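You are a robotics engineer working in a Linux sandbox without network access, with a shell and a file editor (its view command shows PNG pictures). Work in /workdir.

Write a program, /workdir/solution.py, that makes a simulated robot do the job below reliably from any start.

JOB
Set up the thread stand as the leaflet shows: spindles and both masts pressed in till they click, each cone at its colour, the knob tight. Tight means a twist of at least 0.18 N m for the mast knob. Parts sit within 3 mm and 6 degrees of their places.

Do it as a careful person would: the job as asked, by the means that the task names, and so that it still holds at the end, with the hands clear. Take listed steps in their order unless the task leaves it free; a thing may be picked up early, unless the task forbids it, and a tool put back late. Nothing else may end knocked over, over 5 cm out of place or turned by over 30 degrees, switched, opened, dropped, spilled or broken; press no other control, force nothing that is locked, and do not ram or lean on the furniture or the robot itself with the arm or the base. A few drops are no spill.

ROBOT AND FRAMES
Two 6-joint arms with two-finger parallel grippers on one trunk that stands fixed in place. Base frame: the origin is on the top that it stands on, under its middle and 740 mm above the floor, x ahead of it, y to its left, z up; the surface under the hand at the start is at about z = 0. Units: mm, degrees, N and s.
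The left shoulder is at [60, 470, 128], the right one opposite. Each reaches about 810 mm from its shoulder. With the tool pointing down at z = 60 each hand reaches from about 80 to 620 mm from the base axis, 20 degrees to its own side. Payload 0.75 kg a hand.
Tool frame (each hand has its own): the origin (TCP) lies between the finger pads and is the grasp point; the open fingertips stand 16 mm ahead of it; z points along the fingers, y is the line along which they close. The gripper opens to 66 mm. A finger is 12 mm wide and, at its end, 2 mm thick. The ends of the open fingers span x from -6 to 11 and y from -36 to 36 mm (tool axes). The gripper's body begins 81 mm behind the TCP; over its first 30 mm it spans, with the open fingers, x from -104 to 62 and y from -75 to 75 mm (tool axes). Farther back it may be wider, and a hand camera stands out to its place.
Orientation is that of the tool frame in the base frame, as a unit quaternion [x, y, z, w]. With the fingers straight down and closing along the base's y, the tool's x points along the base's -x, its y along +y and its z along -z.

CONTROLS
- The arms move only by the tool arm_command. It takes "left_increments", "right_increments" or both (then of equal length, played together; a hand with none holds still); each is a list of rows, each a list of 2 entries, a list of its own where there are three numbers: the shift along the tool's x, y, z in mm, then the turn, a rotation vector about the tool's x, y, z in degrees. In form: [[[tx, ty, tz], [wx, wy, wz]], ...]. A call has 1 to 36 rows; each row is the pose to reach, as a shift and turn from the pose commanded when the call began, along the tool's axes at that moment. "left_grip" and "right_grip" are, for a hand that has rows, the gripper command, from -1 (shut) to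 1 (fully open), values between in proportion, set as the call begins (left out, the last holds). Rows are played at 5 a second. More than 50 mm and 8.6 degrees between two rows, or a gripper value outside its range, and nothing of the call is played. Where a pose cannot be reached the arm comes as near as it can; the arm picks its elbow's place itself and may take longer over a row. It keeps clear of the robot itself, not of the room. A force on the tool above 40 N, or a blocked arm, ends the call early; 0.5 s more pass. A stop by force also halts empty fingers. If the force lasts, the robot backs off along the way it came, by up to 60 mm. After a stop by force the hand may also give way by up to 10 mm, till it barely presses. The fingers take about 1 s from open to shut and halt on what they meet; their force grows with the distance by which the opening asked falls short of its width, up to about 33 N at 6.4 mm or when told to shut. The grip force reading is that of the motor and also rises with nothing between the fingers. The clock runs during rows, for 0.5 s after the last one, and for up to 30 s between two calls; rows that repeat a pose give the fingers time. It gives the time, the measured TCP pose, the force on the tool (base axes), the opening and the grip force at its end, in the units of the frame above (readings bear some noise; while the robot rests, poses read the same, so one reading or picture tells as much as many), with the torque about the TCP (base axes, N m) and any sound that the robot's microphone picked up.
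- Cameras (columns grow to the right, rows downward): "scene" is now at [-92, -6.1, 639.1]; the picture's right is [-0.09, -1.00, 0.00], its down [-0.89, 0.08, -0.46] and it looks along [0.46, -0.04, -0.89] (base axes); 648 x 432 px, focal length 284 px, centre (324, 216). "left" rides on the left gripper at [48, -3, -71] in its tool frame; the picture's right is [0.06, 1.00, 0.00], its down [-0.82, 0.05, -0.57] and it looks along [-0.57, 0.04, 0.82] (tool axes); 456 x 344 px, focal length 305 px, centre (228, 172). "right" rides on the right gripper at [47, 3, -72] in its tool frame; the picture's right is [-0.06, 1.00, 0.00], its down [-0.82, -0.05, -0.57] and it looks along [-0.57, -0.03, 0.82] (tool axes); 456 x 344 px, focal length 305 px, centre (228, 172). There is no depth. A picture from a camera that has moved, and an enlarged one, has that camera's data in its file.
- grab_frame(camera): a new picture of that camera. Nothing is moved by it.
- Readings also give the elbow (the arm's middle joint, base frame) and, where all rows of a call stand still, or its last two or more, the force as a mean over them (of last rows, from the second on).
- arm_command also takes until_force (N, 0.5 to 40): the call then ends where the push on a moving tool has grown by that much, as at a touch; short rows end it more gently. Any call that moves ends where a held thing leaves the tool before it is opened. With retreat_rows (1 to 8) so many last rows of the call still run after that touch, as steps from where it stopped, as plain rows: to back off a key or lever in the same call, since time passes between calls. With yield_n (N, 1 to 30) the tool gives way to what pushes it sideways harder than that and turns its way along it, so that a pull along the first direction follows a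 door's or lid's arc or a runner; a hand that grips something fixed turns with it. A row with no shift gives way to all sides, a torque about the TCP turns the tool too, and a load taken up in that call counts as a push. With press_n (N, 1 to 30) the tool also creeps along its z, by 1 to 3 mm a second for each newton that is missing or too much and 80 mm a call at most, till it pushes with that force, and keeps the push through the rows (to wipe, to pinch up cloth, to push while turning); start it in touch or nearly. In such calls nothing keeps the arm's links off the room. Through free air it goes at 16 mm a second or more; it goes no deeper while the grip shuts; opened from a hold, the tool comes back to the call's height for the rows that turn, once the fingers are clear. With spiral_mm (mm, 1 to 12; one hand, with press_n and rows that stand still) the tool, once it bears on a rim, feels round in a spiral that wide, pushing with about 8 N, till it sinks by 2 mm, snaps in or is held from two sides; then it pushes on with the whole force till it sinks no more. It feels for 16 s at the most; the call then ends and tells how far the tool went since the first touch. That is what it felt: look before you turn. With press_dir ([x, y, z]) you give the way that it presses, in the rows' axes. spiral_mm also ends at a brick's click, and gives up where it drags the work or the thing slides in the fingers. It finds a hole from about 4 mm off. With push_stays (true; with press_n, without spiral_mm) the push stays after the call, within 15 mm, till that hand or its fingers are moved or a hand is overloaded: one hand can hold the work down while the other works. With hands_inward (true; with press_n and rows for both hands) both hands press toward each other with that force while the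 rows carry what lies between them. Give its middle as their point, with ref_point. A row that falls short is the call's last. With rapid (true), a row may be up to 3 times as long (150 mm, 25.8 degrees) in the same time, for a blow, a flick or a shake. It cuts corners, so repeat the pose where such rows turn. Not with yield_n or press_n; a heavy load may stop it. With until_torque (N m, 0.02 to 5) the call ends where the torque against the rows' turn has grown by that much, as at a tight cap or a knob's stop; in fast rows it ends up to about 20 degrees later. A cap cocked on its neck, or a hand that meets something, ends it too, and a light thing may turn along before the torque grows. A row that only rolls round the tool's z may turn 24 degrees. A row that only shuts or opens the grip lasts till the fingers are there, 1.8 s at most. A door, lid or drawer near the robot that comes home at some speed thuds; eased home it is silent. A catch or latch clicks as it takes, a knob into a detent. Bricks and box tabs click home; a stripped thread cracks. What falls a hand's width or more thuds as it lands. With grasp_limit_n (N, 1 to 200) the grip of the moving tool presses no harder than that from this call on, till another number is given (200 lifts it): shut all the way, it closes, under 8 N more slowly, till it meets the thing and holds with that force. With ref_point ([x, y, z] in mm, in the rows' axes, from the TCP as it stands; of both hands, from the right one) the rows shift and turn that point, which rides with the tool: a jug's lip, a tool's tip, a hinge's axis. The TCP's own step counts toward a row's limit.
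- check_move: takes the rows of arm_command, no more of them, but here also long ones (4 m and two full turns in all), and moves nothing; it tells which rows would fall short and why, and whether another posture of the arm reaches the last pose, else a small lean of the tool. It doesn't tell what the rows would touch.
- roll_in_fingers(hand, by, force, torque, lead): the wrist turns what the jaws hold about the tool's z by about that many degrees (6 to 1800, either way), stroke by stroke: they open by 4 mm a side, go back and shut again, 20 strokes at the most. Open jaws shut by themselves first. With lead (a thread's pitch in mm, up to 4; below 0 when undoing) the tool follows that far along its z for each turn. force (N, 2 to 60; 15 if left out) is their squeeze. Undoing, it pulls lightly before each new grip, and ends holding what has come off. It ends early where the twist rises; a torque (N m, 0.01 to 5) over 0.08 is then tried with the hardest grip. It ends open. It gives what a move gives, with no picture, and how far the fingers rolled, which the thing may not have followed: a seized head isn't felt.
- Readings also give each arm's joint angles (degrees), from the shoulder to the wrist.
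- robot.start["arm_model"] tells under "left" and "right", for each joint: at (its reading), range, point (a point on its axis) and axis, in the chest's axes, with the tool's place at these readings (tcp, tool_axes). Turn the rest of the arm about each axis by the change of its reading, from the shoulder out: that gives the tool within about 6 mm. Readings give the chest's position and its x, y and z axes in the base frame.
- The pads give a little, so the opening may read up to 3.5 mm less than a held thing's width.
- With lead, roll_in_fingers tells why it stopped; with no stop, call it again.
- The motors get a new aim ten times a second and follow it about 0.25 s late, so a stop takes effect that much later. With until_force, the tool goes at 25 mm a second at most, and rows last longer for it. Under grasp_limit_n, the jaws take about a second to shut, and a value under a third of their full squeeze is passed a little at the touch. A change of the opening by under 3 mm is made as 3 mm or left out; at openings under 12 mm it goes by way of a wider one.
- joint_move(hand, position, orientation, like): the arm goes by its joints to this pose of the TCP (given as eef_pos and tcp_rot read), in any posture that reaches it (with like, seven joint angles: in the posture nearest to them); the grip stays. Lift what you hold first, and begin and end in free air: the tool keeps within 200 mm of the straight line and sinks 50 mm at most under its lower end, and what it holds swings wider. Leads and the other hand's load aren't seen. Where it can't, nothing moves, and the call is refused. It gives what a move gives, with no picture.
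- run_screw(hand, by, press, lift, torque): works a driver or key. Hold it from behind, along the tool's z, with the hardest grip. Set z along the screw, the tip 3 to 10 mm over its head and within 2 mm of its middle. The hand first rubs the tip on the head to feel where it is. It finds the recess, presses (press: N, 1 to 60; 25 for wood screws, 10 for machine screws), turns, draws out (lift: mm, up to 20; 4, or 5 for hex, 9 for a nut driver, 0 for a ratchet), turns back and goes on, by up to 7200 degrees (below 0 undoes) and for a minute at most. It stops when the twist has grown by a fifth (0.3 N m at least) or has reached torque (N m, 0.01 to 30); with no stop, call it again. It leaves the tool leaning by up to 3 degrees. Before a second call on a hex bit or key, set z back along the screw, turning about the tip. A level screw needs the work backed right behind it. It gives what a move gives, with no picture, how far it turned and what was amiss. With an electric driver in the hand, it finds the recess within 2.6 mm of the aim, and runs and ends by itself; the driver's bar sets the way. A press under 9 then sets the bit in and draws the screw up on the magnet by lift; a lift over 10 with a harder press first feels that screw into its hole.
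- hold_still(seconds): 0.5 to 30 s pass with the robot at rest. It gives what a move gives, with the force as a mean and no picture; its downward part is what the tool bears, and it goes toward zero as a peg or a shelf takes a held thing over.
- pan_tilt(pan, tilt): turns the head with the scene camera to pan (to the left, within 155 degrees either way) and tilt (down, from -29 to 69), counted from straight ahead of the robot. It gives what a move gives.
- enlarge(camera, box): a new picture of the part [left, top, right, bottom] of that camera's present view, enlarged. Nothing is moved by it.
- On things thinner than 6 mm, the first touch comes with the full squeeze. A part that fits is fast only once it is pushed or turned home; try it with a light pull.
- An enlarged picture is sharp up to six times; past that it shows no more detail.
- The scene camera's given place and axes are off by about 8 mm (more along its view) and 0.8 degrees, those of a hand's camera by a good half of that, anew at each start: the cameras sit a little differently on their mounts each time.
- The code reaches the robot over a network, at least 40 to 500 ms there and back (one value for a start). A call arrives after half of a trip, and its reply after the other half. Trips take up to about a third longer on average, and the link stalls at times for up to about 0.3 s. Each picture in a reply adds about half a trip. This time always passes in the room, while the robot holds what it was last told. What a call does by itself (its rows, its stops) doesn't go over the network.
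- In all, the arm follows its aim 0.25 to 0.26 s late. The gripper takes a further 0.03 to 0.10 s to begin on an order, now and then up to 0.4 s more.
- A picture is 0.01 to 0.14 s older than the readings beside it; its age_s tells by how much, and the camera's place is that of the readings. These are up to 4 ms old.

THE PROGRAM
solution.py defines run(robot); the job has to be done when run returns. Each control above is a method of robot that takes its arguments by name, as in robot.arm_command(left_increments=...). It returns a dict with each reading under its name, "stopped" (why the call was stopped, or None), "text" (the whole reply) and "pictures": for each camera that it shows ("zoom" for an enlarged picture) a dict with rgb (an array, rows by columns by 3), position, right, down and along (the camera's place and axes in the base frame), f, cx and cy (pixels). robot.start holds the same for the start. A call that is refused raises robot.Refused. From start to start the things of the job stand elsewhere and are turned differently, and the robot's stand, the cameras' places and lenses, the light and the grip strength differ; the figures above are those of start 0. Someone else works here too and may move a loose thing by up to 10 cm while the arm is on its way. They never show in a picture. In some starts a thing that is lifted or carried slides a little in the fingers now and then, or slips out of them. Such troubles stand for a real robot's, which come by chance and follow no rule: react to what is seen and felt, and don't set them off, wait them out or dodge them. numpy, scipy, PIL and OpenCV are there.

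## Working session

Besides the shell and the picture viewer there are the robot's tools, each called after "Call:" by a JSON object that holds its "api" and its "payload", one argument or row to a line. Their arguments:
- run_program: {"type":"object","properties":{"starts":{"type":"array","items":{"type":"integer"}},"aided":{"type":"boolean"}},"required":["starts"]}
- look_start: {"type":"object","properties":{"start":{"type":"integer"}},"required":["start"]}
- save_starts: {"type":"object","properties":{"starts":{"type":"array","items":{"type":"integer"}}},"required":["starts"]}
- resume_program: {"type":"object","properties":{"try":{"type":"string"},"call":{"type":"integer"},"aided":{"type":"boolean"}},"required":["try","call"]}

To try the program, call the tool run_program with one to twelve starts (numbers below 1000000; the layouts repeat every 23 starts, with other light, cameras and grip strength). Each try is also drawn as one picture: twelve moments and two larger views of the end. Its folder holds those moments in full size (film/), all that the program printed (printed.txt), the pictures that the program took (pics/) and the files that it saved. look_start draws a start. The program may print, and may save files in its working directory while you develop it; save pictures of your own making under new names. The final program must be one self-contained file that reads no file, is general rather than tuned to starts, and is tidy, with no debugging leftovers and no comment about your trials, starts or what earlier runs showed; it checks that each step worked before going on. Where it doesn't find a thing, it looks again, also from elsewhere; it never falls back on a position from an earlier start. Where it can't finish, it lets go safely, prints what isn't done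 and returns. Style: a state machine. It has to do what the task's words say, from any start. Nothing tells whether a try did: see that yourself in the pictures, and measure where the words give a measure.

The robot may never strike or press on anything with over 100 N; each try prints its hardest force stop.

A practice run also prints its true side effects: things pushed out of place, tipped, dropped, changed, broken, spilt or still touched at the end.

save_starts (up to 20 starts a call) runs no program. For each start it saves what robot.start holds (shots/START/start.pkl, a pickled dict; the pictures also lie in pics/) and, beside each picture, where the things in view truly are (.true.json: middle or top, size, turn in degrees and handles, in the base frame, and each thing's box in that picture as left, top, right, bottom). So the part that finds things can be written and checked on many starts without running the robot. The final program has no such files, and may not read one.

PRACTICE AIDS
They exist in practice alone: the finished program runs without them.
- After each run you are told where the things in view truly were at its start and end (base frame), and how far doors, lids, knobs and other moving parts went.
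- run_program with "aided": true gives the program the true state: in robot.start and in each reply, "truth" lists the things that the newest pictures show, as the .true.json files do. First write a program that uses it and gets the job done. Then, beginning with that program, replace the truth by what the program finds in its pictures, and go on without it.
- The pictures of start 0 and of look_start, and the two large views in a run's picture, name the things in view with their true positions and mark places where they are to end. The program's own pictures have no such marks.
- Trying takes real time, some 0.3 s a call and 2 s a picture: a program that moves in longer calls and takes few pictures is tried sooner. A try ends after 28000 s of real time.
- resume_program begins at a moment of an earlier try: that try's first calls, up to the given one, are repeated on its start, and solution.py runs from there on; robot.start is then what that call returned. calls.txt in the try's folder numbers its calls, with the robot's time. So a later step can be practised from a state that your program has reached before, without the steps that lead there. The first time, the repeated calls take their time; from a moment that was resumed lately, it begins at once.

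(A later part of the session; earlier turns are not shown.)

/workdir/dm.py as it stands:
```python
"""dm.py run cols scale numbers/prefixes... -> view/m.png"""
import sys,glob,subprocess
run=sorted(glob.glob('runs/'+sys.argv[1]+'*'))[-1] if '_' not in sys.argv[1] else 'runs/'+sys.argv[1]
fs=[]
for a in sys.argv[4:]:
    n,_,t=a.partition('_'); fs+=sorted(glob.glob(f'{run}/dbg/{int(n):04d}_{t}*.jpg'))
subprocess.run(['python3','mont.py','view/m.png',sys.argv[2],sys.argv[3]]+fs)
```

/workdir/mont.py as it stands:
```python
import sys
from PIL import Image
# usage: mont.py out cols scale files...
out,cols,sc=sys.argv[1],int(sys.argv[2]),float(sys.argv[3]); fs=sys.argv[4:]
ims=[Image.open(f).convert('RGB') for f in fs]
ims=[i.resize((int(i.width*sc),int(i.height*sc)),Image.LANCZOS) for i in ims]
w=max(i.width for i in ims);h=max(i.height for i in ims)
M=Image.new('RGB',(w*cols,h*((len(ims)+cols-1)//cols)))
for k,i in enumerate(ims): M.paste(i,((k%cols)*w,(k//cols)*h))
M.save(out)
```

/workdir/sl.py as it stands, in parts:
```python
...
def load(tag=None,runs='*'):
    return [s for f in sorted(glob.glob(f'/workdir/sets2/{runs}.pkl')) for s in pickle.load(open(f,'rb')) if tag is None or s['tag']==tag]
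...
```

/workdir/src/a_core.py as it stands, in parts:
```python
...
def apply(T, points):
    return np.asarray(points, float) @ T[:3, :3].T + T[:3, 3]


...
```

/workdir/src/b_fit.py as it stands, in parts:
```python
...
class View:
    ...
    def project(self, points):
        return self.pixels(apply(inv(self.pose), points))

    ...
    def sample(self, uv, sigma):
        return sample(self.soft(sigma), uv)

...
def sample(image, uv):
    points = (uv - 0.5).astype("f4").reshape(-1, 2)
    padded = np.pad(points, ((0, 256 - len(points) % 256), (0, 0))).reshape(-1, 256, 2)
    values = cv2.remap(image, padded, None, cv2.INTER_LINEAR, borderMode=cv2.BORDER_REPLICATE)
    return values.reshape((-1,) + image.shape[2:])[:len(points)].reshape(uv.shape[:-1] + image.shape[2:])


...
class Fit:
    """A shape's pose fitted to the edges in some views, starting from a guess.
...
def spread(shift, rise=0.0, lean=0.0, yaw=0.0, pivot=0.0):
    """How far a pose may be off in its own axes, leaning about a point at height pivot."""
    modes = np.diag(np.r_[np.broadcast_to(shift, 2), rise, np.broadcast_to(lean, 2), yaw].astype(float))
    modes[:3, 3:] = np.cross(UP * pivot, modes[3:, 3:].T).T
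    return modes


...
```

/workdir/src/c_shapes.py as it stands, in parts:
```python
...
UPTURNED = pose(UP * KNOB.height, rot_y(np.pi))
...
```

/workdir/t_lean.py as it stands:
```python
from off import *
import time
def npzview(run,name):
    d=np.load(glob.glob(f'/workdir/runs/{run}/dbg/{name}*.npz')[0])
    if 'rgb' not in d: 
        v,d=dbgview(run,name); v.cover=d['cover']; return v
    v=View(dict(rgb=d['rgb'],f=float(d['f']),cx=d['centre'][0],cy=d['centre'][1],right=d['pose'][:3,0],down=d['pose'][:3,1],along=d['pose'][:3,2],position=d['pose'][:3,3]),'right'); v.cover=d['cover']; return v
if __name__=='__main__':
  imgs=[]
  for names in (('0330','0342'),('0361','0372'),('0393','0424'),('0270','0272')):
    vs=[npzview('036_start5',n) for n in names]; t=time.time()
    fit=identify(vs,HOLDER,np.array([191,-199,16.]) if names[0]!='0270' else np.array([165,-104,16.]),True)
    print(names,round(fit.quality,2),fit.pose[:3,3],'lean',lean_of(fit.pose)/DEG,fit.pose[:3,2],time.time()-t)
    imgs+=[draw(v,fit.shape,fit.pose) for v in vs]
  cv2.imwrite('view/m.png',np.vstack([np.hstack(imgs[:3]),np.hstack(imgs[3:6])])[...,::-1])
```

Call:
{"api": "run_program", "payload": {
  "starts": [115,116,117,118,119,120,121,122,123,124,125,126]
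}}

```text
start 115: the program ran to its end; ended at 1076 s after 550 calls; force stops 0; side effects: none; picture: runs/043_start115/film.png
truly, at the start (base frame, mm): thread stand base middle [294.0, -5.0, 20.0], turned -90.0 degrees; cone holder middle [444.0, -402.0, 16.0], turned 111.0 degrees; overlock cone middle [271.0, 283.0, 48.0], turned -175.0 degrees; cone holder middle [156.0, -182.0, 16.0], turned -148.0 degrees; overlock cone middle [40.0, 164.0, 48.0], turned -158.0 degrees; cone holder middle [509.0, -138.0, 16.0], turned 128.0 degrees; overlock cone middle [347.0, 401.0, 48.0], turned -19.0 degrees; cone holder middle [261.0, -520.0, 16.0], turned 113.0 degrees; overlock cone middle [163.0, 339.0, 48.0], turned -9.0 degrees; thread guide bar middle [175.0, 41.0, 7.0], turned 85.0 degrees; spindle middle [370.0, -265.0, 59.0], turned -100.0 degrees; spindle middle [363.0, -302.0, 59.0], turned -100.0 degrees; spindle middle [356.0, -340.0, 59.0], turned -100.0 degrees; spindle middle [349.0, -377.0, 59.0], turned -100.0 degrees; lower mast middle [342.0, -416.0, 83.0], turned -100.0 degrees; mast extension middle [240.0, -306.0, 58.0], turned -77.0 degrees
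truly, at the end (base frame, mm): thread stand base middle [262.0, -79.0, 20.0], turned -99.0 degrees; overlock cone middle [289.0, 64.0, 75.0], turned 160.0 degrees; overlock cone middle [275.0, -21.0, 75.0], turned -62.0 degrees; cone holder middle [275.0, -20.0, 39.0], turned 164.0 degrees; overlock cone middle [257.0, -137.0, 75.0], turned -148.0 degrees; cone holder middle [243.0, -222.0, 39.0], turned 135.0 degrees; overlock cone middle [244.0, -222.0, 75.0], turned -2.0 degrees; thread guide bar middle [266.0, -79.0, 248.0], turned 81.0 degrees; spindle middle [288.0, 64.0, 56.0], turned -114.0 degrees; lower mast middle [266.0, -79.0, 90.0], turned -99.0 degrees; mast extension middle [266.0, -79.0, 209.0], turned -99.0 degrees; mast knob middle [266.0, -79.0, 264.0], turned -47.0 degrees; spindle block middle [356.0, -342.0, 13.0], turned -100.0 degrees; leaflet middle [576.0, 204.0, 133.0], turned -80.0 degrees
pick: the lower mast is not where it was
The thread stand is set up.

start 116: the program ran to its end; ended at 1899 s after 889 calls; force stops 0; side effects: none; picture: runs/043_start116/film.png
truly, at the start (base frame, mm): thread stand base middle [430.0, 27.0, 20.0], turned -5.0 degrees; cone holder middle [549.0, -408.0, 16.0], turned 143.0 degrees; overlock cone middle [242.0, 154.0, 48.0], turned 76.0 degrees; cone holder middle [180.0, -302.0, 16.0], turned 70.0 degrees; overlock cone middle [118.0, 193.0, 48.0], turned 169.0 degrees; cone holder middle [322.0, -496.0, 16.0], turned 118.0 degrees; overlock cone middle [389.0, 362.0, 48.0], turned -151.0 degrees; cone holder middle [506.0, -292.0, 16.0], turned 53.0 degrees; overlock cone middle [239.0, 420.0, 48.0], turned 155.0 degrees; thread guide bar middle [293.0,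 -71.0, 7.0], turned 178.0 degrees; spindle middle [389.0, -192.0, 59.0], turned -89.0 degrees; spindle middle [390.0, -230.0, 59.0], turned -89.0 degrees; spindle middle [390.0, -268.0, 59.0], turned -89.0 degrees; spindle middle [391.0, -306.0, 59.0], turned -89.0 degrees; lower mast middle [392.0, -346.0, 83.0], turned -89.0 degrees; mast extension middle [311.0, -284.0, 58.0], turned -72.0 degrees
truly, at the end (base frame, mm): thread stand base middle [232.0, -91.0, 20.0], turned 20.0 degrees; overlock cone middle [95.0, -136.0, 75.0], turned 22.0 degrees; overlock cone middle [173.0, -109.0, 75.0], turned -140.0 degrees; overlock cone middle [287.0, -69.0, 75.0], turned 170.0 degrees; overlock cone middle [368.0, -39.0, 75.0], turned -155.0 degrees; thread guide bar middle [230.0, -88.0, 248.0], turned -160.0 degrees; lower mast middle [230.0, -88.0, 90.0], turned -70.0 degrees; mast extension middle [230.0, -88.0, 209.0], turned -70.0 degrees; mast knob middle [230.0, -88.0, 264.0], turned -178.0 degrees; spindle block middle [390.0, -270.0, 13.0], turned -89.0 degrees; leaflet middle [606.0, 346.0, 133.0], turned -99.0 degrees
tighten: the fingers did not get hold of the knob
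inspect: the knob is not in its place
place: the knob does not go into its place
survey: the left hand found no clear way
place: the knob does not go into its place
place: the knob does not go into its place
pick: the knob is upside down
The thread stand is set up.

start 117: the program ran to its end; ended at 1114 s after 574 calls; force stops 0; side effects: none; picture: runs/043_start117/film.png
truly, at the start (base frame, mm): thread stand base middle [343.0, 31.0, 20.0], turned -91.0 degrees; cone holder middle [392.0, -355.0, 16.0], turned -105.0 degrees; overlock cone middle [385.0, 315.0, 48.0], turned -83.0 degrees; cone holder middle [458.0, -460.0, 16.0], turned 153.0 degrees; overlock cone middle [291.0, 288.0, 48.0], turned -74.0 degrees; cone holder middle [484.0, 6.0, 16.0], turned -91.0 degrees; cone holder middle [240.0, -169.0, 16.0], turned 98.0 degrees; overlock cone middle [297.0, 487.0, 48.0], turned 175.0 degrees; thread guide bar middle [170.0, 85.0, 7.0], turned -59.0 degrees; spindle middle [480.0, -203.0, 59.0], turned -78.0 degrees; spindle middle [488.0, -240.0, 59.0], turned -78.0 degrees; spindle middle [495.0, -277.0, 59.0], turned -78.0 degrees; spindle middle [503.0, -314.0, 59.0], turned -78.0 degrees; lower mast middle [511.0, -354.0, 83.0], turned -78.0 degrees; mast extension middle [309.0, -390.0, 58.0], turned -106.0 degrees; mast knob middle [151.0, -235.0, 9.0], turned -31.0 degrees
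truly, at the end (base frame, mm): thread stand base middle [330.0, -120.0, 20.0], turned -80.0 degrees; cone holder middle [344.0, -179.0, 39.0], turned -141.0 degrees; overlock cone middle [310.0, 23.0, 75.0], turned -118.0 degrees; cone holder middle [358.0, -262.0, 39.0], turned -169.0 degrees; overlock cone middle [324.0, -61.0, 75.0], turned -94.0 degrees; overlock cone middle [345.0, -179.0, 75.0], turned 89.0 degrees; overlock cone middle [358.0, -262.0, 75.0], turned 35.0 degrees; thread guide bar middle [333.0, -120.0, 248.0], turned -81.0 degrees; lower mast middle [333.0, -120.0, 90.0], turned -80.0 degrees; mast extension middle [333.0, -120.0, 209.0], turned -80.0 degrees; mast knob middle [333.0, -120.0, 264.0], turned -89.0 degrees; leaflet middle [591.0, 269.0, 133.0], turned -96.0 degrees; spindle block middle [496.0, -279.0, 13.0], turned -78.0 degrees
The thread stand is set up.

start 118: the program ran to its end; ended at 1118 s after 579 calls; force stops 0; side effects: none; picture: runs/043_start118/film.png
truly, at the start (base frame, mm): thread stand base middle [294.0, -5.0, 20.0], turned -90.0 degrees; cone holder middle [502.0, -167.0, 16.0], turned -117.0 degrees; overlock cone middle [341.0, 274.0, 48.0], turned -106.0 degrees; cone holder middle [11.0, -195.0, 16.0], turned 80.0 degrees; overlock cone middle [98.0, 224.0, 48.0], turned 128.0 degrees; cone holder middle [262.0, -267.0, 16.0], turned 111.0 degrees; overlock cone middle [302.0, 418.0, 48.0], turned -13.0 degrees; cone holder middle [274.0, -519.0, 16.0], turned -41.0 degrees; overlock cone middle [65.0, 329.0, 48.0], turned -64.0 degrees; thread guide bar middle [107.0, 0.0, 7.0], turned 97.0 degrees; spindle middle [361.0, -294.0, 59.0], turned -70.0 degrees;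 spindle middle [374.0, -329.0, 59.0], turned -70.0 degrees; spindle middle [387.0, -365.0, 59.0], turned -70.0 degrees; spindle middle [400.0, -401.0, 59.0], turned -70.0 degrees; lower mast middle [414.0, -438.0, 83.0], turned -70.0 degrees; mast extension middle [303.0, -424.0, 58.0], turned -121.0 degrees
truly, at the end (base frame, mm): thread stand base middle [234.0, -87.0, 20.0], turned -70.0 degrees; overlock cone middle [187.0, 50.0, 75.0], turned -146.0 degrees; overlock cone middle [218.0, -30.0, 75.0], turned 58.0 degrees; overlock cone middle [258.0, -144.0, 75.0], turned -158.0 degrees; cone holder middle [287.0, -222.0, 39.0], turned 9.0 degrees; overlock cone middle [288.0, -222.0, 75.0], turned -43.0 degrees; thread guide bar middle [238.0, -86.0, 248.0], turned 110.0 degrees; spindle middle [189.0, 50.0, 56.0], turned -26.0 degrees; lower mast middle [238.0, -86.0, 90.0], turned 19.0 degrees; mast extension middle [238.0, -86.0, 209.0], turned -71.0 degrees; mast knob middle [238.0, -86.0, 264.0], turned 135.0 degrees; spindle block middle [387.0, -367.0, 13.0], turned -69.0 degrees; leaflet middle [585.0, 222.0, 133.0], turned -78.0 degrees
pick: the cone holder is not where it was
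The thread stand is set up.

start 119: the program ran to its end; ended at 1231 s after 632 calls; force stops 0; side effects: none; picture: runs/043_start119/film.png
truly, at the start (base frame, mm): thread stand base middle [367.0, 70.0, 20.0], turned 93.0 degrees; cone holder middle [83.0, -250.0, 16.0], turned -122.0 degrees; overlock cone middle [318.0, 312.0, 48.0], turned -11.0 degrees; cone holder middle [138.0, -54.0, 16.0], turned -88.0 degrees; overlock cone middle [171.0, 254.0, 48.0], turned 131.0 degrees; cone holder middle [488.0, -454.0, 16.0], turned 68.0 degrees; overlock cone middle [356.0, 428.0, 48.0], turned 18.0 degrees; cone holder middle [541.0, -251.0, 16.0], turned 62.0 degrees; overlock cone middle [203.0, 371.0, 48.0], turned 53.0 degrees; thread guide bar middle [237.0, -10.0, 7.0], turned -89.0 degrees; spindle middle [306.0, -164.0, 59.0], turned -59.0 degrees; spindle middle [326.0, -197.0, 59.0], turned -59.0 degrees; spindle middle [346.0, -229.0, 59.0], turned -59.0 degrees; spindle middle [366.0, -262.0, 59.0], turned -59.0 degrees; lower mast middle [386.0, -296.0, 83.0], turned -59.0 degrees; mast extension middle [243.0, -232.0, 58.0], turned -53.0 degrees
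truly, at the end (base frame, mm): thread stand base middle [201.0, -51.0, 20.0], turned 48.0 degrees; cone holder middle [295.0, 60.0, 39.0], turned 32.0 degrees; overlock cone middle [102.0, -157.0, 75.0], turned -129.0 degrees; overlock cone middle [157.0, -92.0, 75.0], turned 179.0 degrees; overlock cone middle [239.0, -6.0, 75.0], turned -39.0 degrees; overlock cone middle [295.0, 58.0, 75.0], turned 85.0 degrees; thread guide bar middle [198.0, -49.0, 248.0], turned -132.0 degrees; spindle middle [295.0, 60.0, 56.0], turned -117.0 degrees; lower mast middle [199.0, -49.0, 90.0], turned -41.0 degrees; mast extension middle [199.0, -49.0, 209.0], turned -41.0 degrees; mast knob middle [199.0, -49.0, 264.0], turned 180.0 degrees; spindle block middle [346.0, -231.0, 13.0], turned -59.0 degrees; leaflet middle [570.0, 224.0, 133.0], turned -86.0 degrees
The thread stand is set up.

start 120: the program ran to its end; ended at 1052 s after 550 calls; force stops 0; side effects: none; picture: runs/043_start120/film.png
truly, at the start (base frame, mm): thread stand base middle [373.0, 34.0, 20.0], turned -96.0 degrees; cone holder middle [158.0, -109.0, 16.0], turned 161.0 degrees; overlock cone middle [414.0, 300.0, 48.0], turned 146.0 degrees; cone holder middle [186.0, -306.0, 16.0], turned -32.0 degrees; overlock cone middle [203.0, 277.0, 48.0], turned 85.0 degrees; cone holder middle [579.0, -158.0, 16.0], turned -119.0 degrees; overlock cone middle [353.0, 442.0, 48.0], turned 8.0 degrees; cone holder middle [161.0, -202.0, 16.0], turned 148.0 degrees; overlock cone middle [184.0, 375.0, 48.0], turned -147.0 degrees; thread guide bar middle [156.0, 81.0, 7.0], turned -122.0 degrees; spindle middle [393.0, -229.0, 59.0], turned -87.0 degrees; spindle middle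 [395.0, -267.0, 59.0], turned -87.0 degrees; spindle middle [397.0, -305.0, 59.0], turned -87.0 degrees; spindle middle [399.0, -343.0, 59.0], turned -87.0 degrees; lower mast middle [401.0, -383.0, 83.0], turned -87.0 degrees; mast extension middle [334.0, -301.0, 58.0], turned -53.0 degrees
truly, at the end (base frame, mm): thread stand base middle [300.0, -96.0, 20.0], turned -111.0 degrees; overlock cone middle [355.0, 37.0, 75.0], turned 111.0 degrees; cone holder middle [281.0, -154.0, 39.0], turned -83.0 degrees; overlock cone middle [325.0, -43.0, 75.0], turned 155.0 degrees; cone holder middle [251.0, -233.0, 39.0], turned -81.0 degrees; overlock cone middle [282.0, -155.0, 75.0], turned -117.0 degrees; cone holder middle [324.0, -42.0, 39.0], turned 81.0 degrees; overlock cone middle [252.0, -232.0, 75.0], turned -138.0 degrees; thread guide bar middle [303.0, -97.0, 248.0], turned -111.0 degrees; lower mast middle [303.0, -98.0, 90.0], turned -21.0 degrees; mast extension middle [303.0, -98.0, 209.0], turned -21.0 degrees; mast knob middle [303.0, -98.0, 264.0], turned -2.0 degrees; spindle block middle [396.0, -308.0, 13.0], turned -87.0 degrees; leaflet middle [596.0, 290.0, 133.0], turned -96.0 degrees
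The thread stand is set up.

start 121: the program ran to its end; ended at 1172 s after 576 calls; force stops 0; side effects: none; picture: runs/043_start121/film.png
truly, at the start (base frame, mm): thread stand base middle [306.0, 46.0, 20.0], turned -84.0 degrees; cone holder middle [508.0, -382.0, 16.0], turned 14.0 degrees; overlock cone middle [421.0, 300.0, 48.0], turned -96.0 degrees; cone holder middle [290.0, -214.0, 16.0], turned 61.0 degrees; overlock cone middle [295.0, 314.0, 48.0], turned -78.0 degrees; cone holder middle [425.0, -7.0, 16.0], turned -89.0 degrees; overlock cone middle [427.0, 388.0, 48.0], turned -13.0 degrees; cone holder middle [209.0, -314.0, 16.0], turned -70.0 degrees; overlock cone middle [341.0, 496.0, 48.0], turned -160.0 degrees; thread guide bar middle [151.0, 111.0, 7.0], turned -78.0 degrees; spindle middle [426.0, -130.0, 59.0], turned -61.0 degrees; spindle middle [445.0, -164.0, 59.0], turned -61.0 degrees; spindle middle [463.0, -197.0, 59.0], turned -61.0 degrees; spindle middle [481.0, -230.0, 59.0], turned -61.0 degrees; lower mast middle [501.0, -265.0, 83.0], turned -61.0 degrees; mast extension middle [386.0, -357.0, 58.0], turned -119.0 degrees
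truly, at the end (base frame, mm): thread stand base middle [313.0, -109.0, 20.0], turned -69.0 degrees; cone holder middle [368.0, -243.0, 39.0], turned 35.0 degrees; overlock cone middle [263.0, 27.0, 75.0], turned -135.0 degrees; overlock cone middle [296.0, -53.0, 75.0], turned -72.0 degrees; overlock cone middle [338.0, -165.0, 75.0], turned -7.0 degrees; cone holder middle [338.0, -164.0, 39.0], turned -77.0 degrees; overlock cone middle [367.0, -243.0, 75.0], turned 29.0 degrees; thread guide bar middle [317.0, -108.0, 248.0], turned -69.0 degrees; spindle middle [264.0, 27.0, 56.0], turned -24.0 degrees; lower mast middle [316.0, -108.0, 90.0], turned -69.0 degrees; mast extension middle [316.0, -108.0, 209.0], turned -69.0 degrees; mast knob middle [316.0, -108.0, 264.0], turned 176.0 degrees; leaflet middle [611.0, 300.0, 133.0], turned -97.0 degrees; spindle block middle [463.0, -200.0, 13.0], turned -60.0 degrees
pick: the cone holder is not where it was
The thread stand is set up.

start 122: the program ran to its end; ended at 1283 s after 577 calls; force stops 0; side effects: none; picture: runs/043_start122/film.png
truly, at the start (base frame, mm): thread stand base middle [522.0, -22.0, 20.0], turned -11.0 degrees; cone holder middle [547.0, -221.0, 16.0], turned 141.0 degrees; overlock cone middle [357.0, 182.0, 48.0], turned -120.0 degrees; cone holder middle [146.0, -122.0, 16.0], turned 164.0 degrees; overlock cone middle [242.0, 272.0, 48.0], turned 4.0 degrees; cone holder middle [137.0, 0.0, 16.0], turned -39.0 degrees; overlock cone middle [319.0, 394.0, 48.0], turned -53.0 degrees; cone holder middle [283.0, -173.0, 16.0], turned 109.0 degrees; overlock cone middle [300.0, 494.0, 48.0], turned 2.0 degrees; thread guide bar middle [269.0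, 42.0, 7.0], turned -93.0 degrees; spindle middle [419.0, -210.0, 59.0], turned -91.0 degrees; spindle middle [418.0, -248.0, 59.0], turned -91.0 degrees; spindle middle [418.0, -286.0, 59.0], turned -91.0 degrees; spindle middle [417.0, -324.0, 59.0], turned -91.0 degrees; lower mast middle [416.0, -364.0, 83.0], turned -91.0 degrees; mast extension middle [292.0, -346.0, 58.0], turned -112.0 degrees
truly, at the end (base frame, mm): thread stand base middle [250.0, -79.0, 20.0], turned 27.0 degrees; overlock cone middle [119.0, -143.0, 75.0], turned -138.0 degrees; cone holder middle [195.0, -103.0, 39.0], turned 163.0 degrees; overlock cone middle [195.0, -104.0, 75.0], turned 16.0 degrees; overlock cone middle [302.0, -49.0, 75.0], turned -130.0 degrees; cone holder middle [378.0, -11.0, 39.0], turned 106.0 degrees; overlock cone middle [378.0, -10.0, 75.0], turned 14.0 degrees; thread guide bar middle [248.0, -75.0, 248.0], turned 26.0 degrees; lower mast middle [248.0, -75.0, 90.0], turned -63.0 degrees; mast extension middle [248.0, -75.0, 209.0], turned -63.0 degrees; mast knob middle [248.0, -75.0, 264.0], turned -22.0 degrees; leaflet middle [543.0, 294.0, 133.0], turned -85.0 degrees; spindle block middle [417.0, -288.0, 13.0], turned -91.0 degrees
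haul: the left arm was stopped: stopped in row 3 (left hand): the held thing left the tool; the commanded pose is now the measured one
The thread stand is set up.

start 123: the program ran to its end; ended at 1160 s after 585 calls; force stops 0; side effects: none; picture: runs/043_start123/film.png
truly, at the start (base frame, mm): thread stand base middle [334.0, 42.0, 20.0], turned -92.0 degrees; cone holder middle [214.0, -410.0, 16.0], turned 47.0 degrees; overlock cone middle [432.0, 299.0, 48.0], turned -99.0 degrees; cone holder middle [554.0, -193.0, 16.0], turned -17.0 degrees; overlock cone middle [248.0, 281.0, 48.0], turned 104.0 degrees; cone holder middle [465.0, -7.0, 16.0], turned 113.0 degrees; overlock cone middle [379.0, 465.0, 48.0], turned 37.0 degrees; cone holder middle [163.0, -306.0, 16.0], turned -17.0 degrees; overlock cone middle [233.0, 486.0, 48.0], turned 21.0 degrees; thread guide bar middle [194.0, 29.0, 7.0], turned 107.0 degrees; spindle middle [401.0, -258.0, 59.0], turned -89.0 degrees; spindle middle [402.0, -296.0, 59.0], turned -89.0 degrees; spindle middle [403.0, -334.0, 59.0], turned -89.0 degrees; spindle middle [403.0, -372.0, 59.0], turned -89.0 degrees; lower mast middle [404.0, -412.0, 83.0], turned -89.0 degrees; mast extension middle [335.0, -352.0, 58.0], turned -71.0 degrees
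truly, at the end (base frame, mm): thread stand base middle [230.0, -68.0, 20.0], turned -58.0 degrees; cone holder middle [264.0, -118.0, 39.0], turned -12.0 degrees; overlock cone middle [156.0, 55.0, 75.0], turned -159.0 degrees; cone holder middle [309.0, -191.0, 39.0], turned -31.0 degrees; overlock cone middle [202.0, -15.0, 75.0], turned 75.0 degrees; overlock cone middle [263.0, -119.0, 75.0], turned -6.0 degrees; cone holder middle [201.0, -16.0, 39.0], turned -90.0 degrees; overlock cone middle [310.0, -191.0, 75.0], turned -82.0 degrees; thread guide bar middle [233.0, -67.0, 248.0], turned 121.0 degrees; spindle middle [157.0, 57.0, 56.0], turned -13.0 degrees; lower mast middle [233.0, -67.0, 90.0], turned -59.0 degrees; mast extension middle [233.0, -67.0, 209.0], turned -59.0 degrees; mast knob middle [233.0, -67.0, 264.0], turned -152.0 degrees; spindle block middle [403.0, -336.0, 13.0], turned -89.0 degrees; leaflet middle [616.0, 362.0, 133.0], turned -94.0 degrees
The thread stand is set up.

start 124: the program ran to its end; ended at 1165 s after 599 calls; force stops 0; side effects: none; picture: runs/043_start124/film.png
truly, at the start (base frame, mm): thread stand base middle [425.0, -77.0, 20.0], turned 156.0 degrees; cone holder middle [30.0, -221.0, 16.0], turned -129.0 degrees; overlock cone middle [327.0, 184.0, 48.0], turned -107.0 degrees; cone holder middle [211.0, -281.0, 16.0], turned 49.0 degrees; overlock cone middle [182.0, 206.0, 48.0], turned -95.0 degrees; cone holder middle [121.0, 13.0, 16.0], turned -20.0 degrees; overlock cone middle [337.0, 341.0, 48.0], turned -122.0 degrees; cone holder middle [110.0, -294.0, 16.0], turned 22.0 degrees; overlock cone middle [230.0, 326.0, 48.0], turned 57.0 degrees; thread guide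 bar middle [196.0, -1.0, 7.0], turned -92.0 degrees; spindle middle [444.0, -273.0, 59.0], turned -116.0 degrees; spindle middle [428.0, -307.0, 59.0], turned -116.0 degrees; spindle middle [411.0, -342.0, 59.0], turned -116.0 degrees; spindle middle [395.0, -376.0, 59.0], turned -116.0 degrees; lower mast middle [377.0, -412.0, 83.0], turned -116.0 degrees; mast extension middle [214.0, -386.0, 58.0], turned -70.0 degrees
truly, at the end (base frame, mm): thread stand base middle [291.0, -112.0, 20.0], turned 173.0 degrees; overlock cone middle [436.0, -135.0, 75.0], turned 157.0 degrees; cone holder middle [435.0, -135.0, 39.0], turned 40.0 degrees; overlock cone middle [351.0, -125.0, 75.0], turned -27.0 degrees; cone holder middle [350.0, -124.0, 39.0], turned -58.0 degrees; overlock cone middle [232.0, -109.0, 75.0], turned -129.0 degrees; cone holder middle [231.0, -108.0, 39.0], turned 120.0 degrees; overlock cone middle [148.0, -98.0, 75.0], turned 125.0 degrees; thread guide bar middle [291.0, -115.0, 248.0], turned -7.0 degrees; lower mast middle [291.0, -115.0, 90.0], turned -97.0 degrees; mast extension middle [291.0, -115.0, 209.0], turned 82.0 degrees; mast knob middle [291.0, -115.0, 264.0], turned -25.0 degrees; spindle block middle [409.0, -344.0, 13.0], turned -116.0 degrees; leaflet middle [571.0, 317.0, 133.0], turned -84.0 degrees
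place: the right arm was stopped: stopped in row 6 (right hand): the held thing left the tool; the commanded pose is now the measured one
place: the right arm was stopped: stopped in row 5 (right hand): the held thing left the tool; the commanded pose is now the measured one
The thread stand is set up.

start 125: the program ran to its end; ended at 1323 s after 615 calls; force stops 0; side effects: none; picture: runs/043_start125/film.png
truly, at the start (base frame, mm): thread stand base middle [319.0, 30.0, 20.0], turned -88.0 degrees; cone holder middle [573.0, -75.0, 16.0], turned -138.0 degrees; overlock cone middle [408.0, 299.0, 48.0], turned -112.0 degrees; cone holder middle [310.0, -393.0, 16.0], turned 117.0 degrees; overlock cone middle [201.0, 227.0, 48.0], turned -170.0 degrees; cone holder middle [490.0, -12.0, 16.0], turned 71.0 degrees; overlock cone middle [467.0, 405.0, 48.0], turned 171.0 degrees; cone holder middle [311.0, -210.0, 16.0], turned -103.0 degrees; overlock cone middle [260.0, 486.0, 48.0], turned 119.0 degrees; thread guide bar middle [174.0, -23.0, 7.0], turned -75.0 degrees; spindle middle [447.0, -203.0, 59.0], turned -107.0 degrees; spindle middle [436.0, -239.0, 59.0], turned -107.0 degrees; spindle middle [425.0, -275.0, 59.0], turned -107.0 degrees; spindle middle [415.0, -312.0, 59.0], turned -107.0 degrees; lower mast middle [403.0, -350.0, 83.0], turned -107.0 degrees; mast extension middle [259.0, -281.0, 58.0], turned -77.0 degrees
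truly, at the end (base frame, mm): thread stand base middle [206.0, -82.0, 20.0], turned -147.0 degrees; overlock cone middle [329.0, -7.0, 75.0], turned -138.0 degrees; overlock cone middle [259.0, -53.0, 75.0], turned 72.0 degrees; overlock cone middle [158.0, -120.0, 75.0], turned 99.0 degrees; overlock cone middle [86.0, -166.0, 75.0], turned 148.0 degrees; thread guide bar middle [209.0, -85.0, 248.0], turned -147.0 degrees; lower mast middle [208.0, -85.0, 90.0], turned -57.0 degrees; mast extension middle [208.0, -85.0, 209.0], turned -57.0 degrees; mast knob middle [208.0, -85.0, 264.0], turned 54.0 degrees; spindle block middle [423.0, -279.0, 13.0], turned -106.0 degrees; leaflet middle [627.0, 361.0, 133.0], turned -93.0 degrees
pick: the fingers did not get hold of the cone holder
The thread stand is set up.

start 126: the program ran to its end; ended at 1342 s after 593 calls; force stops 0; side effects: none; picture: runs/043_start126/film.png
truly, at the start (base frame, mm): thread stand base middle [331.0, 21.0, 20.0], turned -89.0 degrees; cone holder middle [468.0, -108.0, 16.0], turned 80.0 degrees; overlock cone middle [381.0, 348.0, 48.0], turned -115.0 degrees; cone holder middle [178.0, -223.0, 16.0], turned 110.0 degrees; overlock cone middle [151.0, 295.0, 48.0], turned -175.0 degrees; cone holder middle [265.0, -229.0, 16.0], turned 80.0 degrees; overlock cone middle [445.0, 472.0, 48.0], turned -92.0 degrees; cone holder middle [97.0, -50.0, 16.0], turned -4.0 degrees; overlock cone middle [218.0, 414.0, 48.0], turned 110.0 degrees; thread guide bar middle [234.0, 30.0, 7.0], turned -86.0 degrees; spindle middle [473.0, -232.0, 59.0], turned -64.0 degrees; spindle middle [489.0, -266.0, 59.0], turned -64.0 degrees; spindle middle [506.0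, -300.0, 59.0], turned -64.0 degrees; spindle middle [522.0, -335.0, 59.0], turned -64.0 degrees; lower mast middle [539.0, -371.0, 83.0], turned -64.0 degrees; mast extension middle [260.0, -386.0, 58.0], turned -52.0 degrees
truly, at the end (base frame, mm): thread stand base middle [357.0, -147.0, 20.0], turned -77.0 degrees; overlock cone middle [328.0, -5.0, 75.0], turned -163.0 degrees; cone holder middle [374.0, -205.0, 39.0], turned 94.0 degrees; overlock cone middle [347.0, -89.0, 75.0], turned 93.0 degrees; overlock cone middle [374.0, -205.0, 75.0], turned 145.0 degrees; cone holder middle [393.0, -288.0, 39.0], turned -65.0 degrees; overlock cone middle [393.0, -288.0, 75.0], turned 78.0 degrees; thread guide bar middle [361.0, -146.0, 248.0], turned 102.0 degrees; lower mast middle [361.0, -146.0, 90.0], turned 13.0 degrees; mast extension middle [361.0, -146.0, 209.0], turned 13.0 degrees; mast knob middle [361.0, -146.0, 264.0], turned 83.0 degrees; spindle block middle [503.0, -304.0, 13.0], turned -64.0 degrees; leaflet middle [631.0, 254.0, 133.0], turned -99.0 degrees
pick: the guide bar is not where it was
The thread stand is set up.
```

```bash
cd /workdir && L=runs/043_start116/log.txt; n=$(grep -n "^pick knob" $L | head -1 | cut -d: -f1); tail -n +$n $L | grep -vE "seen |glide|opening [0-9]{2}" | cut -c1-190 | head -130
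```

```text
pick knob [ 295.04 -342.91    0.  ] lean 0 to 0.0 [231.52 -85.14 261.  ] lean 0 right tilt 10 10 cost 0.5
   #486 knob q=0.90 n=58 d [ 0.1  0.7  0.6  0.  -0.   0. ] at [ 295.5 -342.3    0.6]
   #488 knob q=0.86 n=55 d [ 0.4  0.2 -0.2  0.   0.   0. ] at [ 295.9 -342.4    0.4]
      opening 0 28.2 32.9
      held [-0.46 -0.15  1.2   0.08 -0.   -0.22]
== #492 place t=1060
   #494 held_knob q=0.97 n=47 d [0.1 0.5 0.2 0.  0.3 0. ] at [231.8 -84.4 278.6]
   #501 placed_knob q=0.74 n=49 d [-0.3  0.4  0.   0.3  0.5  0. ] at [231.  -84.8 261. ]
== #501 choose t=1077
== #501 tighten t=1077
   #503 knob q=0.68 n=44 d [-0.5  0.2  0.9 -0.  -0.   0. ] at [231.  -85.1 261.9]
      roll -149.1 lag -0.9 [231.29 -85.7  298.63] F [-0.5, -1.1, -0.9] M [-0.05, 0.0, -0.02] 46.2
      opening 0 28.9 33.6
      roll 149.6 lag 0.4 [229.58 -84.45 282.71] F [1.6, 2.7, 2.0] M [-0.1, 0.05, 0.02] 28.9
      #510 arm_command ['heard: thud']
      roll -149.0 lag -1.0 [228.77 -85.35 283.05] F [1.1, 2.2, 0.1] M [-0.09, 0.09, 0.03] 43.9
      opening 0 4.4 33.0
SETBACK tighten the fingers did not get hold of the knob
== #513 recover t=1106
== #516 survey t=1113
== #524 choose t=1125
== #524 inspect t=1125
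   #526 placed_knob q=0.13 n=10 d [-1.3 -3.1  0.   0.   0.   0. ] at [231.4 -88.5 261. ]
   #528 placed_knob q=0.09 n=8 d [-1.2 -3.5 -0.2 -0.  -0.  -0. ] at [231.6 -88.8 260.8]
SETBACK inspect the knob is not in its place
== #528 recover t=1138
== #530 survey t=1142
== #537 choose t=1148
== #537 pick t=1148
pick knob [199.45 -25.08   0.  ] lean 0 to 0.0 [231.52 -85.14 261.  ] lean 0 left tilt 30 30 cost 4.1
   #539 knob q=0.65 n=40 d [ 0.  -0.5  2.3 -0.  -0.  -0. ] at [199.1 -25.4   2.3]
   #541 knob q=0.58 n=37 d [-0.4 -0.2  0.2 -0.  -0.   0. ] at [198.7 -25.1   2.5]
      opening 0 28.6 33.0
      held [-2.47  2.16 -1.72  0.15  0.41 -0.04]
== #545 place t=1170
   #547 held_knob q=0.67 n=34 d [-4.   0.1  1.4 -0.1 -0.5 -0. ] at [230.4 -81.7 284. ]
   #562 held_knob q=0.71 n=34 d [-0.5  0.2  0.6  0.   0.6 -0. ] at [230.6 -84.  280.9]
   #576 held_knob q=0.69 n=33 d [ 0.1 -0.   0.   0.2 -0.  -0. ] at [230.3 -85.4 276.5]
   #592 held_knob q=0.74 n=35 d [-0.2  0.2 -0.3  0.1  0.4 -0. ] at [232.3 -86.  276.2]
   #604 held_knob q=0.55 n=26 d [ 0.  -0.   0.1 -0.   0.9  0. ] at [232.2 -85.2 272.7]
SETBACK place the knob does not go into its place
== #623 recover t=1288
== #625 survey t=1292
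SETBACK survey the left hand found no clear way
== #625 recover t=1292
== #627 survey t=1298
== #635 choose t=1308
== #635 replan t=1308
== #635 place t=1308
   #637 held_knob q=0.59 n=28 d [-0.  -0.2  0.2 -0.   0.5  0. ] at [233.9 -84.  279.7]
   #652 held_knob q=0.55 n=26 d [-0.2  0.  -0.2 -0.   0.7  0. ] at [231.4 -85.5 271.7]
   #654 held_knob q=0.55 n=26 d [-0.1 -0.1  0.1 -0.   0.  -0. ] at [231.8 -85.1 270.8]
   #656 held_knob q=0.57 n=27 d [-0.2  0.  -0.4 -0.   0.2 -0. ] at [231.3 -85.6 279.1]
   #671 held_knob q=0.53 n=25 d [-0.  -0.   0.1  0.   1.5  0. ] at [231.1 -84.1 282.8]
SETBACK place the knob does not go into its place
== #685 recover t=1394
== #687 survey t=1398
== #694 choose t=1405
== #694 replan t=1405
== #694 place t=1405
   #696 held_knob q=0.55 n=26 d [-0.1 -0.   0.1  0.   0.8 -0. ] at [238.2 -83.4 275.8]
   #711 held_knob q=0.54 n=26 d [-0.1  0.1  0.1  0.   0.9 -0. ] at [233.7 -85.2 275.4]
   #724 held_knob q=0.52 n=24 d [ 0.1 -0.2  0.2 -0.   0.4  0. ] at [231.4 -83.5 270. ]
   #726 held_knob q=0.55 n=26 d [-0.1 -0.2 -0.1 -0.  -0.  -0. ] at [231.6 -85.1 270.4]
   #728 held_knob q=0.52 n=25 d [-0.1  0.2 -0.2  0.  -0.   0. ] at [231.9 -86.  271.8]
SETBACK place the knob does not go into its place
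== #729 recover t=1467
== #731 survey t=1471
== #738 choose t=1478
== #738 replan t=1478
== #738 place t=1478
   #741 held_knob q=0.47 n=22 d [-0.   0.3 -0.2 -0.1 -0.2 -0. ] at [201.9  15.4  23.9]
== #747 choose t=1504
== #747 pick t=1504
pick knob [195.  15.   0.] lean 0 to 0.0 [231.52 -85.14 261.  ] lean 0 left tilt -30 -30 cost 4.1
   #749 knob q=0.46 n=27 d [ 2.1  5.1  1.8  0.  -0.  -0. ] at [190.6  11.6   1.8]
SETBACK pick the knob is upside down
== #749 recover t=1510
== #751 survey t=1514
== #759 choose t=1527
== #759 review t=1527
   #761 examine_knob q=0.91 n=307 d [ -0.4  -0.3   1.3   1.    0.3 150. ] at [190.4  12.1  18.5]
   #764 examine_knob q=0.91 n=307 d [ -0.4  -0.3   1.3   1.    0.3 150. ] at [190.4  12.1  18.5]
   #766 examine_knob q=0.91 n=307 d [ -0.4  -0.3   1.3   1.    0.3 150. ] at [190.4  12.1  18.5]
== #766 choose t=1556
== #766 pick t=1556
pick knob [190.39  12.1   18.46] lean 179 to None [219.  90.  15.] lean 90 left tilt -131 -131 cost 1.5
      opening 0 28.6 33.3
      held [-3.99  0.46  4.36 -0.12  0.1  -0.13]
== #772 place t=1600
   #782 examine_knob q=0.84 n=167 d [  0.6  -0.1  -0.8  -0.6   1.7 180. ] at [219.8  89.9  15.6]
   #784 examine_knob q=0.84 n=167 d [  0.6  -0.1  -0.8  -0.6   1.7 180. ] at [219.8  89.9  15.6]
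   #786 examine_knob q=0.84 n=167 d [  0.6  -0.1  -0.8  -0.6   1.7 180. ] at [219.8  89.9  15.6]
== #786 choose t=1634
== #786 pick t=1634
pick knob [219.75  89.88  15.57] lean 90 to None [225.  90.   0.] lean 0 left tilt -41 -41 cost 0.8
      opening 0 28.6 33.4
      held [-0.32 -1.11 -0.08  0.03 -0.21  0.01]
== #792 place t=1654
== #802 choose t=1673
== #802 pick t=1673
pick knob [225.  90.   0.] lean 0 to 0.0 [231.52 -85.14 261.  ] lean 0 left tilt -30 -30 cost 4.1
   #805 knob q=0.84 n=52 d [-0.9  1.4  0.6  0.  -0.  -0. ] at [225.   88.3   0.6]
   #807 knob q=0.83 n=58 d [ 0.3  0.1 -0.2  0.   0.  -0. ] at [224.8  88.4   0.4]
      opening 0 28.6 32.5
      held [ 2.04 -2.35 -0.77 -0.13 -0.33  0.2 ]
== #811 place t=1699
   #814 held_knob q=0.51 n=28 d [-0.3  0.5  4.8 -0.   0.  -0. ] at [229.5 -84.8 285.1]
   #814 base q=1.00 n=42 d [ 0.4 -1.1  0.   0.   0.  -0.1] at [232.3 -86.1   0. ]
   #829 held_knob q=0.89 n=47 d [-0.8  0.2 -4.1 -0.   0.1 -0. ] at [233.1 -87.6 264.8]
   #829 base q=1.00 n=51 d [-0.  -0.5  0.   0.   0.   0.1] at [232.5 -86.6   0. ]
   #831 held_knob q=0.87 n=46 d [-0.1  0.2 -0.2  0.   0.1 -0. ] at [233.1 -89.4 273.2]
   #831 base q=1.00 n=43 d [ 0.  -0.1  0.   0.   0.  -0. ] at [232.5 -86.6   0. ]
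   #838 placed_knob q=0.74 n=52 d [ 0.5 -0.1  1.2  0.1  0.1 -0. ] at [232.4 -86.2 262.2]
== #838 choose t=1745
== #838 tighten t=1745
   #842 knob q=0.66 n=42 d [2.  0.3 0.8 0.  0.  0. ] at [231.1 -85.2 261.8]
      roll -149.2 lag -0.8 [232.86 -85.52 300.86] F [2.3, 4.7, 2.2] M [-0.07, 0.04, -0.03] 45.9
      opening 0 28.6 33.1
      roll 149.8 lag 0.2 [231.   -85.69 283.  ] F [2.0, 2.7, -5.8] M [-0.17, 0.3, 0.04] 28.6
      roll -149.1 lag -0.9 [230.55 -85.54 283.45] F [1.1, 2.4, 1.4] M [-0.11, 0.0, -0.02] 44.5
      opening 0 27.9 33.4
      roll 149.6 lag 0.4 [231.07 -83.6  278.06] F [-0.2, -1.7, 3.5] M [-0.26, 0.31, 0.04] 27.9
      roll -148.7 lag -1.3 [232.17 -82.72 277.98] F [-0.1, 1.3, 2.3] M [-0.06, 0.04, 0.0] 43.9
      opening 0 28.6 33.5
      roll 149.9 lag 0.1 [231.25 -85.58 280.86] F [2.3, 2.8, 1.0] M [-0.2, 0.1, 0.04] 28.6
      roll -149.1 lag -0.9 [230.83 -85.98 284.13] F [1.5, 3.6, 2.0] M [-0.02, 0.06, 0.02] 43.5
      opening 0 28.6 33.2
      roll 150.0 lag -0.0 [231.61 -85.42 280.71] F [-0.9, -2.8, 1.7] M [-0.04, -0.2, 0.02] 28.6
      roll -148.9 lag -1.1 [231.79 -84.45 279.22] F [1.2, 0.3, 0.9] M [-0.09, 0.09, 0.0] 44.5
```

```bash
cd /workdir && L=runs/043_start116/log.txt; n=$(grep -n "^pick knob" $L | head -1 | cut -d: -f1); tail -n +$n $L | grep -vE "seen " | cut -c1-150 | sed -n 9,42p; python3 dm.py 043_start116 4 0.8 494 501 503 526 539 541 547 562; ls runs/043_start116/pics | sed -n '/^50[0-9]/p;/^51[0-3]/p' | head
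```

```text
      glide [ 0.34 -0.9   0.89] [ 0.  -0.1 -0. ] z 40.5 [0.1, 0.2, -3.0]
== #492 place t=1060
   #494 held_knob q=0.97 n=47 d [0.1 0.5 0.2 0.  0.3 0. ] at [231.8 -84.4 278.6]
      glide [-0.19 -0.57 -2.42] [-0.3  0.3  0.1] z 295.4 [1.9, 4.5, 3.1]
      glide [-0.56  0.9  -2.5 ] [-0.2  0.3  0. ] z 289.4 [1.5, 4.9, 2.8]
      glide [-0.6   0.26  0.6 ] [-0.1  0.1 -0. ] z 280.4 [0.7, 0.5, 1.0]
      opening 49 49.3 0.0
      glide [-0.08  1.33 -1.34] [-0.3  0.1  0.2] z 306.5 [-1.7, -4.1, -2.9]
   #501 placed_knob q=0.74 n=49 d [-0.3  0.4  0.   0.3  0.5  0. ] at [231.  -84.8 261. ]
== #501 choose t=1077
== #501 tighten t=1077
   #503 knob q=0.68 n=44 d [-0.5  0.2  0.9 -0.  -0.   0. ] at [231.  -85.1 261.9]
      roll -149.1 lag -0.9 [231.29 -85.7  298.63] F [-0.5, -1.1, -0.9] M [-0.05, 0.0, -0.02] 46.2
      glide [ 0.12 -1.39 -0.04] [ 0.3 -0.2  0.3] z 287.5 [0.6, 4.6, 2.9]
      glide [ 0.04 -0.14 -0.78] [-0.   0.1 -0.4] z 282.5 [0.0, 0.4, 1.5]
      glide [-1.28  0.98 -1.84] [ 0.1 -0.  -0.1] z 279.5 [2.9, 4.4, 3.9]
      opening 0 28.9 33.6
      roll 149.6 lag 0.4 [229.58 -84.45 282.71] F [1.6, 2.7, 2.0] M [-0.1, 0.05, 0.02] 28.9
      #510 arm_command ['heard: thud']
      opening 44 43.9 0.1
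      roll -149.0 lag -1.0 [228.77 -85.35 283.05] F [1.1, 2.2, 0.1] M [-0.09, 0.09, 0.03] 43.9
      glide [-0.92  0.85 -0.61] [-0.2  0.1  0.2] z 279.5 [-0.9, -1.3, 0.0]
      opening 0 4.4 33.0
SETBACK tighten the fingers did not get hold of the knob
== #513 recover t=1106
      opening 30 30.3 0.0
      glide [-0.03  0.4   1.51] [ 0.4 -0.1 -0. ] z 322.3 [-2.4, -5.0, -4.4]
== #516 survey t=1113
== #524 choose t=1125
== #524 inspect t=1125
   #526 placed_knob q=0.13 n=10 d [-1.3 -3.1  0.   0.   0.   0. ] at [231.4 -88.5 261. ]
   #528 placed_knob q=0.09 n=8 d [-1.2 -3.5 -0.2 -0.  -0.  -0. ] at [231.6 -88.8 260.8]
SETBACK inspect the knob is not in its place
== #528 recover t=1138
507_right.json
507_right.png
```

View /workdir/view/m.png

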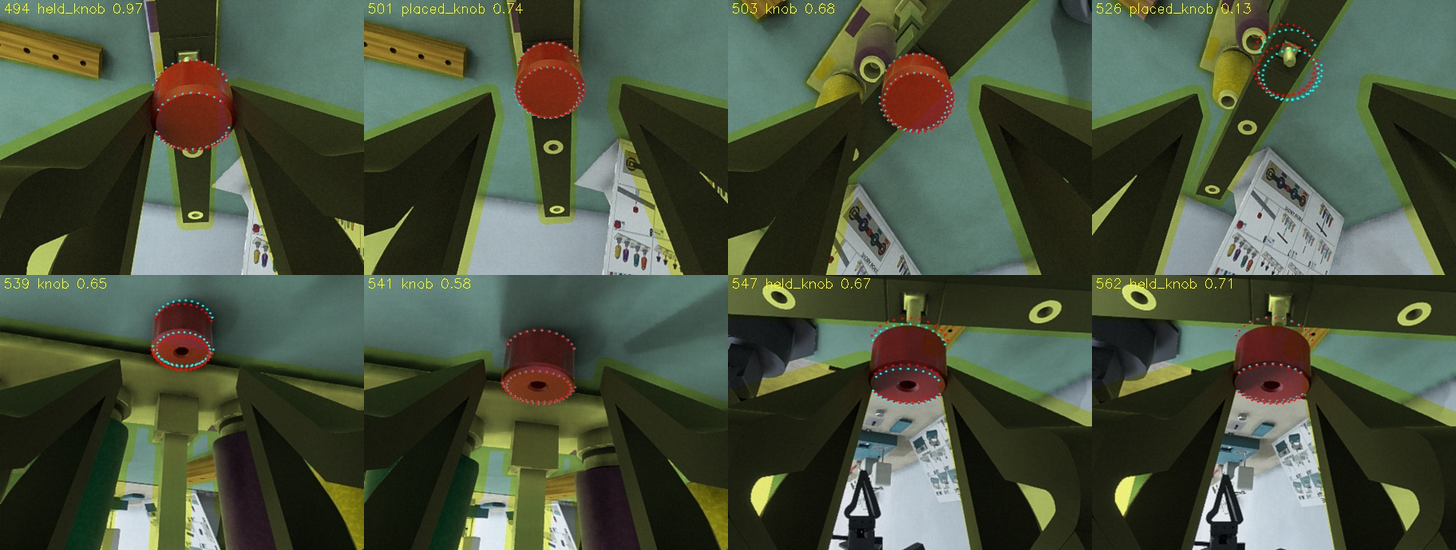

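```bash
cd /workdir && cat > t_c.py <<'E'
from t_lean import *
import re
rows=[]
for f in sorted(glob.glob('runs/04[23]_*/dbg/*_knob.npz')+glob.glob('runs/03[4-7]_*/dbg/*_knob.npz')):
    n=f.split('/')[-1][:-4]
    if not re.match(r'\d+_(held_)?knob$',n): continue
    d=np.load(f)
    if 'rgb' not in d: continue
    v=npzview(f.split('/')[1],n); T=d['fit']
    if T[2,2]<0.9: continue
    q=Fit([v],knob_hole_shape,T@UPTURNED,spread(1),(5,3,2)).quality
    top=T@UPTURNED
    # darkness of the middle against the ring round it
    a=np.linspace(0,2*np.pi,24,endpoint=False); ring=np.c_[np.cos(a),np.sin(a),0*a]
    L=lambda P: v.sample(v.project(apply(top,P)),1.0).mean(-1)
    disc=np.vstack([ring*r for r in (0,1,2,3,4)])
    dark=np.median(L(ring*8))-np.sort(L(disc))[:12].mean()
    rows.append((q,dark,f.split('/')[1],n))
rows.sort(key=lambda r:-r[1])
for r in rows[:30]: print('%.2f %.2f'%r[:2],*r[2:])
print(len(rows))
E
python3 t_c.py; for r in runs/043_*; do echo $r $(grep -A400 "tighten t=" $r/log.txt | grep -E "^ +roll (1[34][0-9]|150)" | awk '{print $0}' | sed -E 's/.*\[ *[-0-9.]+ +[-0-9.]+ +([0-9.]+) *\] F \[[-0-9.]+, [-0-9.]+, ([-0-9.]+)\].*/\1(\2)/' | head -8); done
```

```text
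0.66 1.38 043_start116 0741_held_knob
0.91 1.06 043_start116 0749_knob
0.50 1.06 043_start116 0728_held_knob
0.50 1.06 043_start116 0696_held_knob
0.50 1.04 043_start116 0726_held_knob
0.50 1.03 043_start116 0724_held_knob
0.53 1.02 043_start116 0654_held_knob
0.50 1.02 043_start116 0711_held_knob
0.50 0.99 043_start116 0671_held_knob
0.56 0.99 043_start116 0637_held_knob
0.56 0.98 043_start116 0604_held_knob
0.56 0.98 043_start116 0656_held_knob
0.56 0.98 043_start116 0652_held_knob
0.37 0.96 043_start116 0539_knob
0.53 0.95 043_start116 0576_held_knob
0.53 0.94 043_start116 0562_held_knob
0.53 0.94 043_start116 0592_held_knob
0.56 0.93 043_start116 0547_held_knob
0.36 0.88 043_start116 0541_knob
0.00 0.13 043_start116 0814_held_knob
0.00 0.11 043_start116 0831_held_knob
0.00 0.09 043_start116 0829_held_knob
0.00 0.08 043_start116 0807_knob
0.00 0.06 043_start119 0570_knob
0.00 0.06 043_start115 0487_knob
0.18 0.06 043_start117 0509_knob
0.08 0.05 043_start117 0511_knob
0.00 0.05 043_start122 0516_knob
0.00 0.05 037_start102 0573_knob
0.00 0.05 043_start123 0518_knob
116
runs/043_start115 280.52(0.7) 279.34(5.6) 277.33(0.4) 277.44(-0.2) 276.37(0.9) 277.26(-7.2) 277.31(4.1)
runs/043_start116 282.71(2.0) 283.(-5.8) 278.06(3.5) 280.86(1.0) 280.71(1.7) 278.28(0.1) 278.25(-4.1) 280.67(1.4)
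runs/043_start117 278.48(3.4) 279.26(-0.7) 279.32(3.0) 279.4(0.0) 277.79(0.3) 280.01(-0.3) 279.11(0.4)
runs/043_start118 278.98(-6.8) 278.41(-0.3) 279.8(-6.8) 280.27(-0.1) 277.21(0.0) 279.42(-3.2) 278.71(0.4)
runs/043_start119 279.57(0.4) 280.73(-0.3) 279.25(-4.3) 279.31(0.7) 279.39(0.5) 278.95(0.5) 279.13(-3.6)
runs/043_start120 278.52(-1.7) 279.52(-0.2) 276.88(2.0) 278.01(2.4) 279.(-1.0) 280.17(-2.2) 278.94(-3.8)
runs/043_start121 278.54(-0.5) 279.52(-1.1) 280.51(-1.0) 278.25(-0.4) 277.42(-4.9) 277.28(4.6) 279.77(0.4)
runs/043_start122 277.5(-3.1) 277.48(0.4) 278.5(-0.1) 278.68(-5.3) 279.03(-1.0) 278.24(0.2) 277.45(-2.9)
runs/043_start123 275.04(-6.6) 278.4(-4.9) 279.23(-6.8) 279.51(0.3) 280.87(-2.6) 278.18(0.5) 279.7(-2.7)
runs/043_start124 280.94(2.2) 278.11(-0.2) 277.46(4.3) 276.75(-0.6) 277.91(-1.7) 278.77(-2.7) 279.86(0.2)
runs/043_start125 277.98(0.4) 278.54(0.3) 277.88(0.8) 276.88(0.0) 281.97(-10.7) 277.53(1.9) 277.71(-2.2)
runs/043_start126 279.05(-0.3) 279.53(7.0) 278.25(4.2) 278.49(-2.5) 277.85(0.2) 276.25(-2.7) 277.83(-5.5)
```

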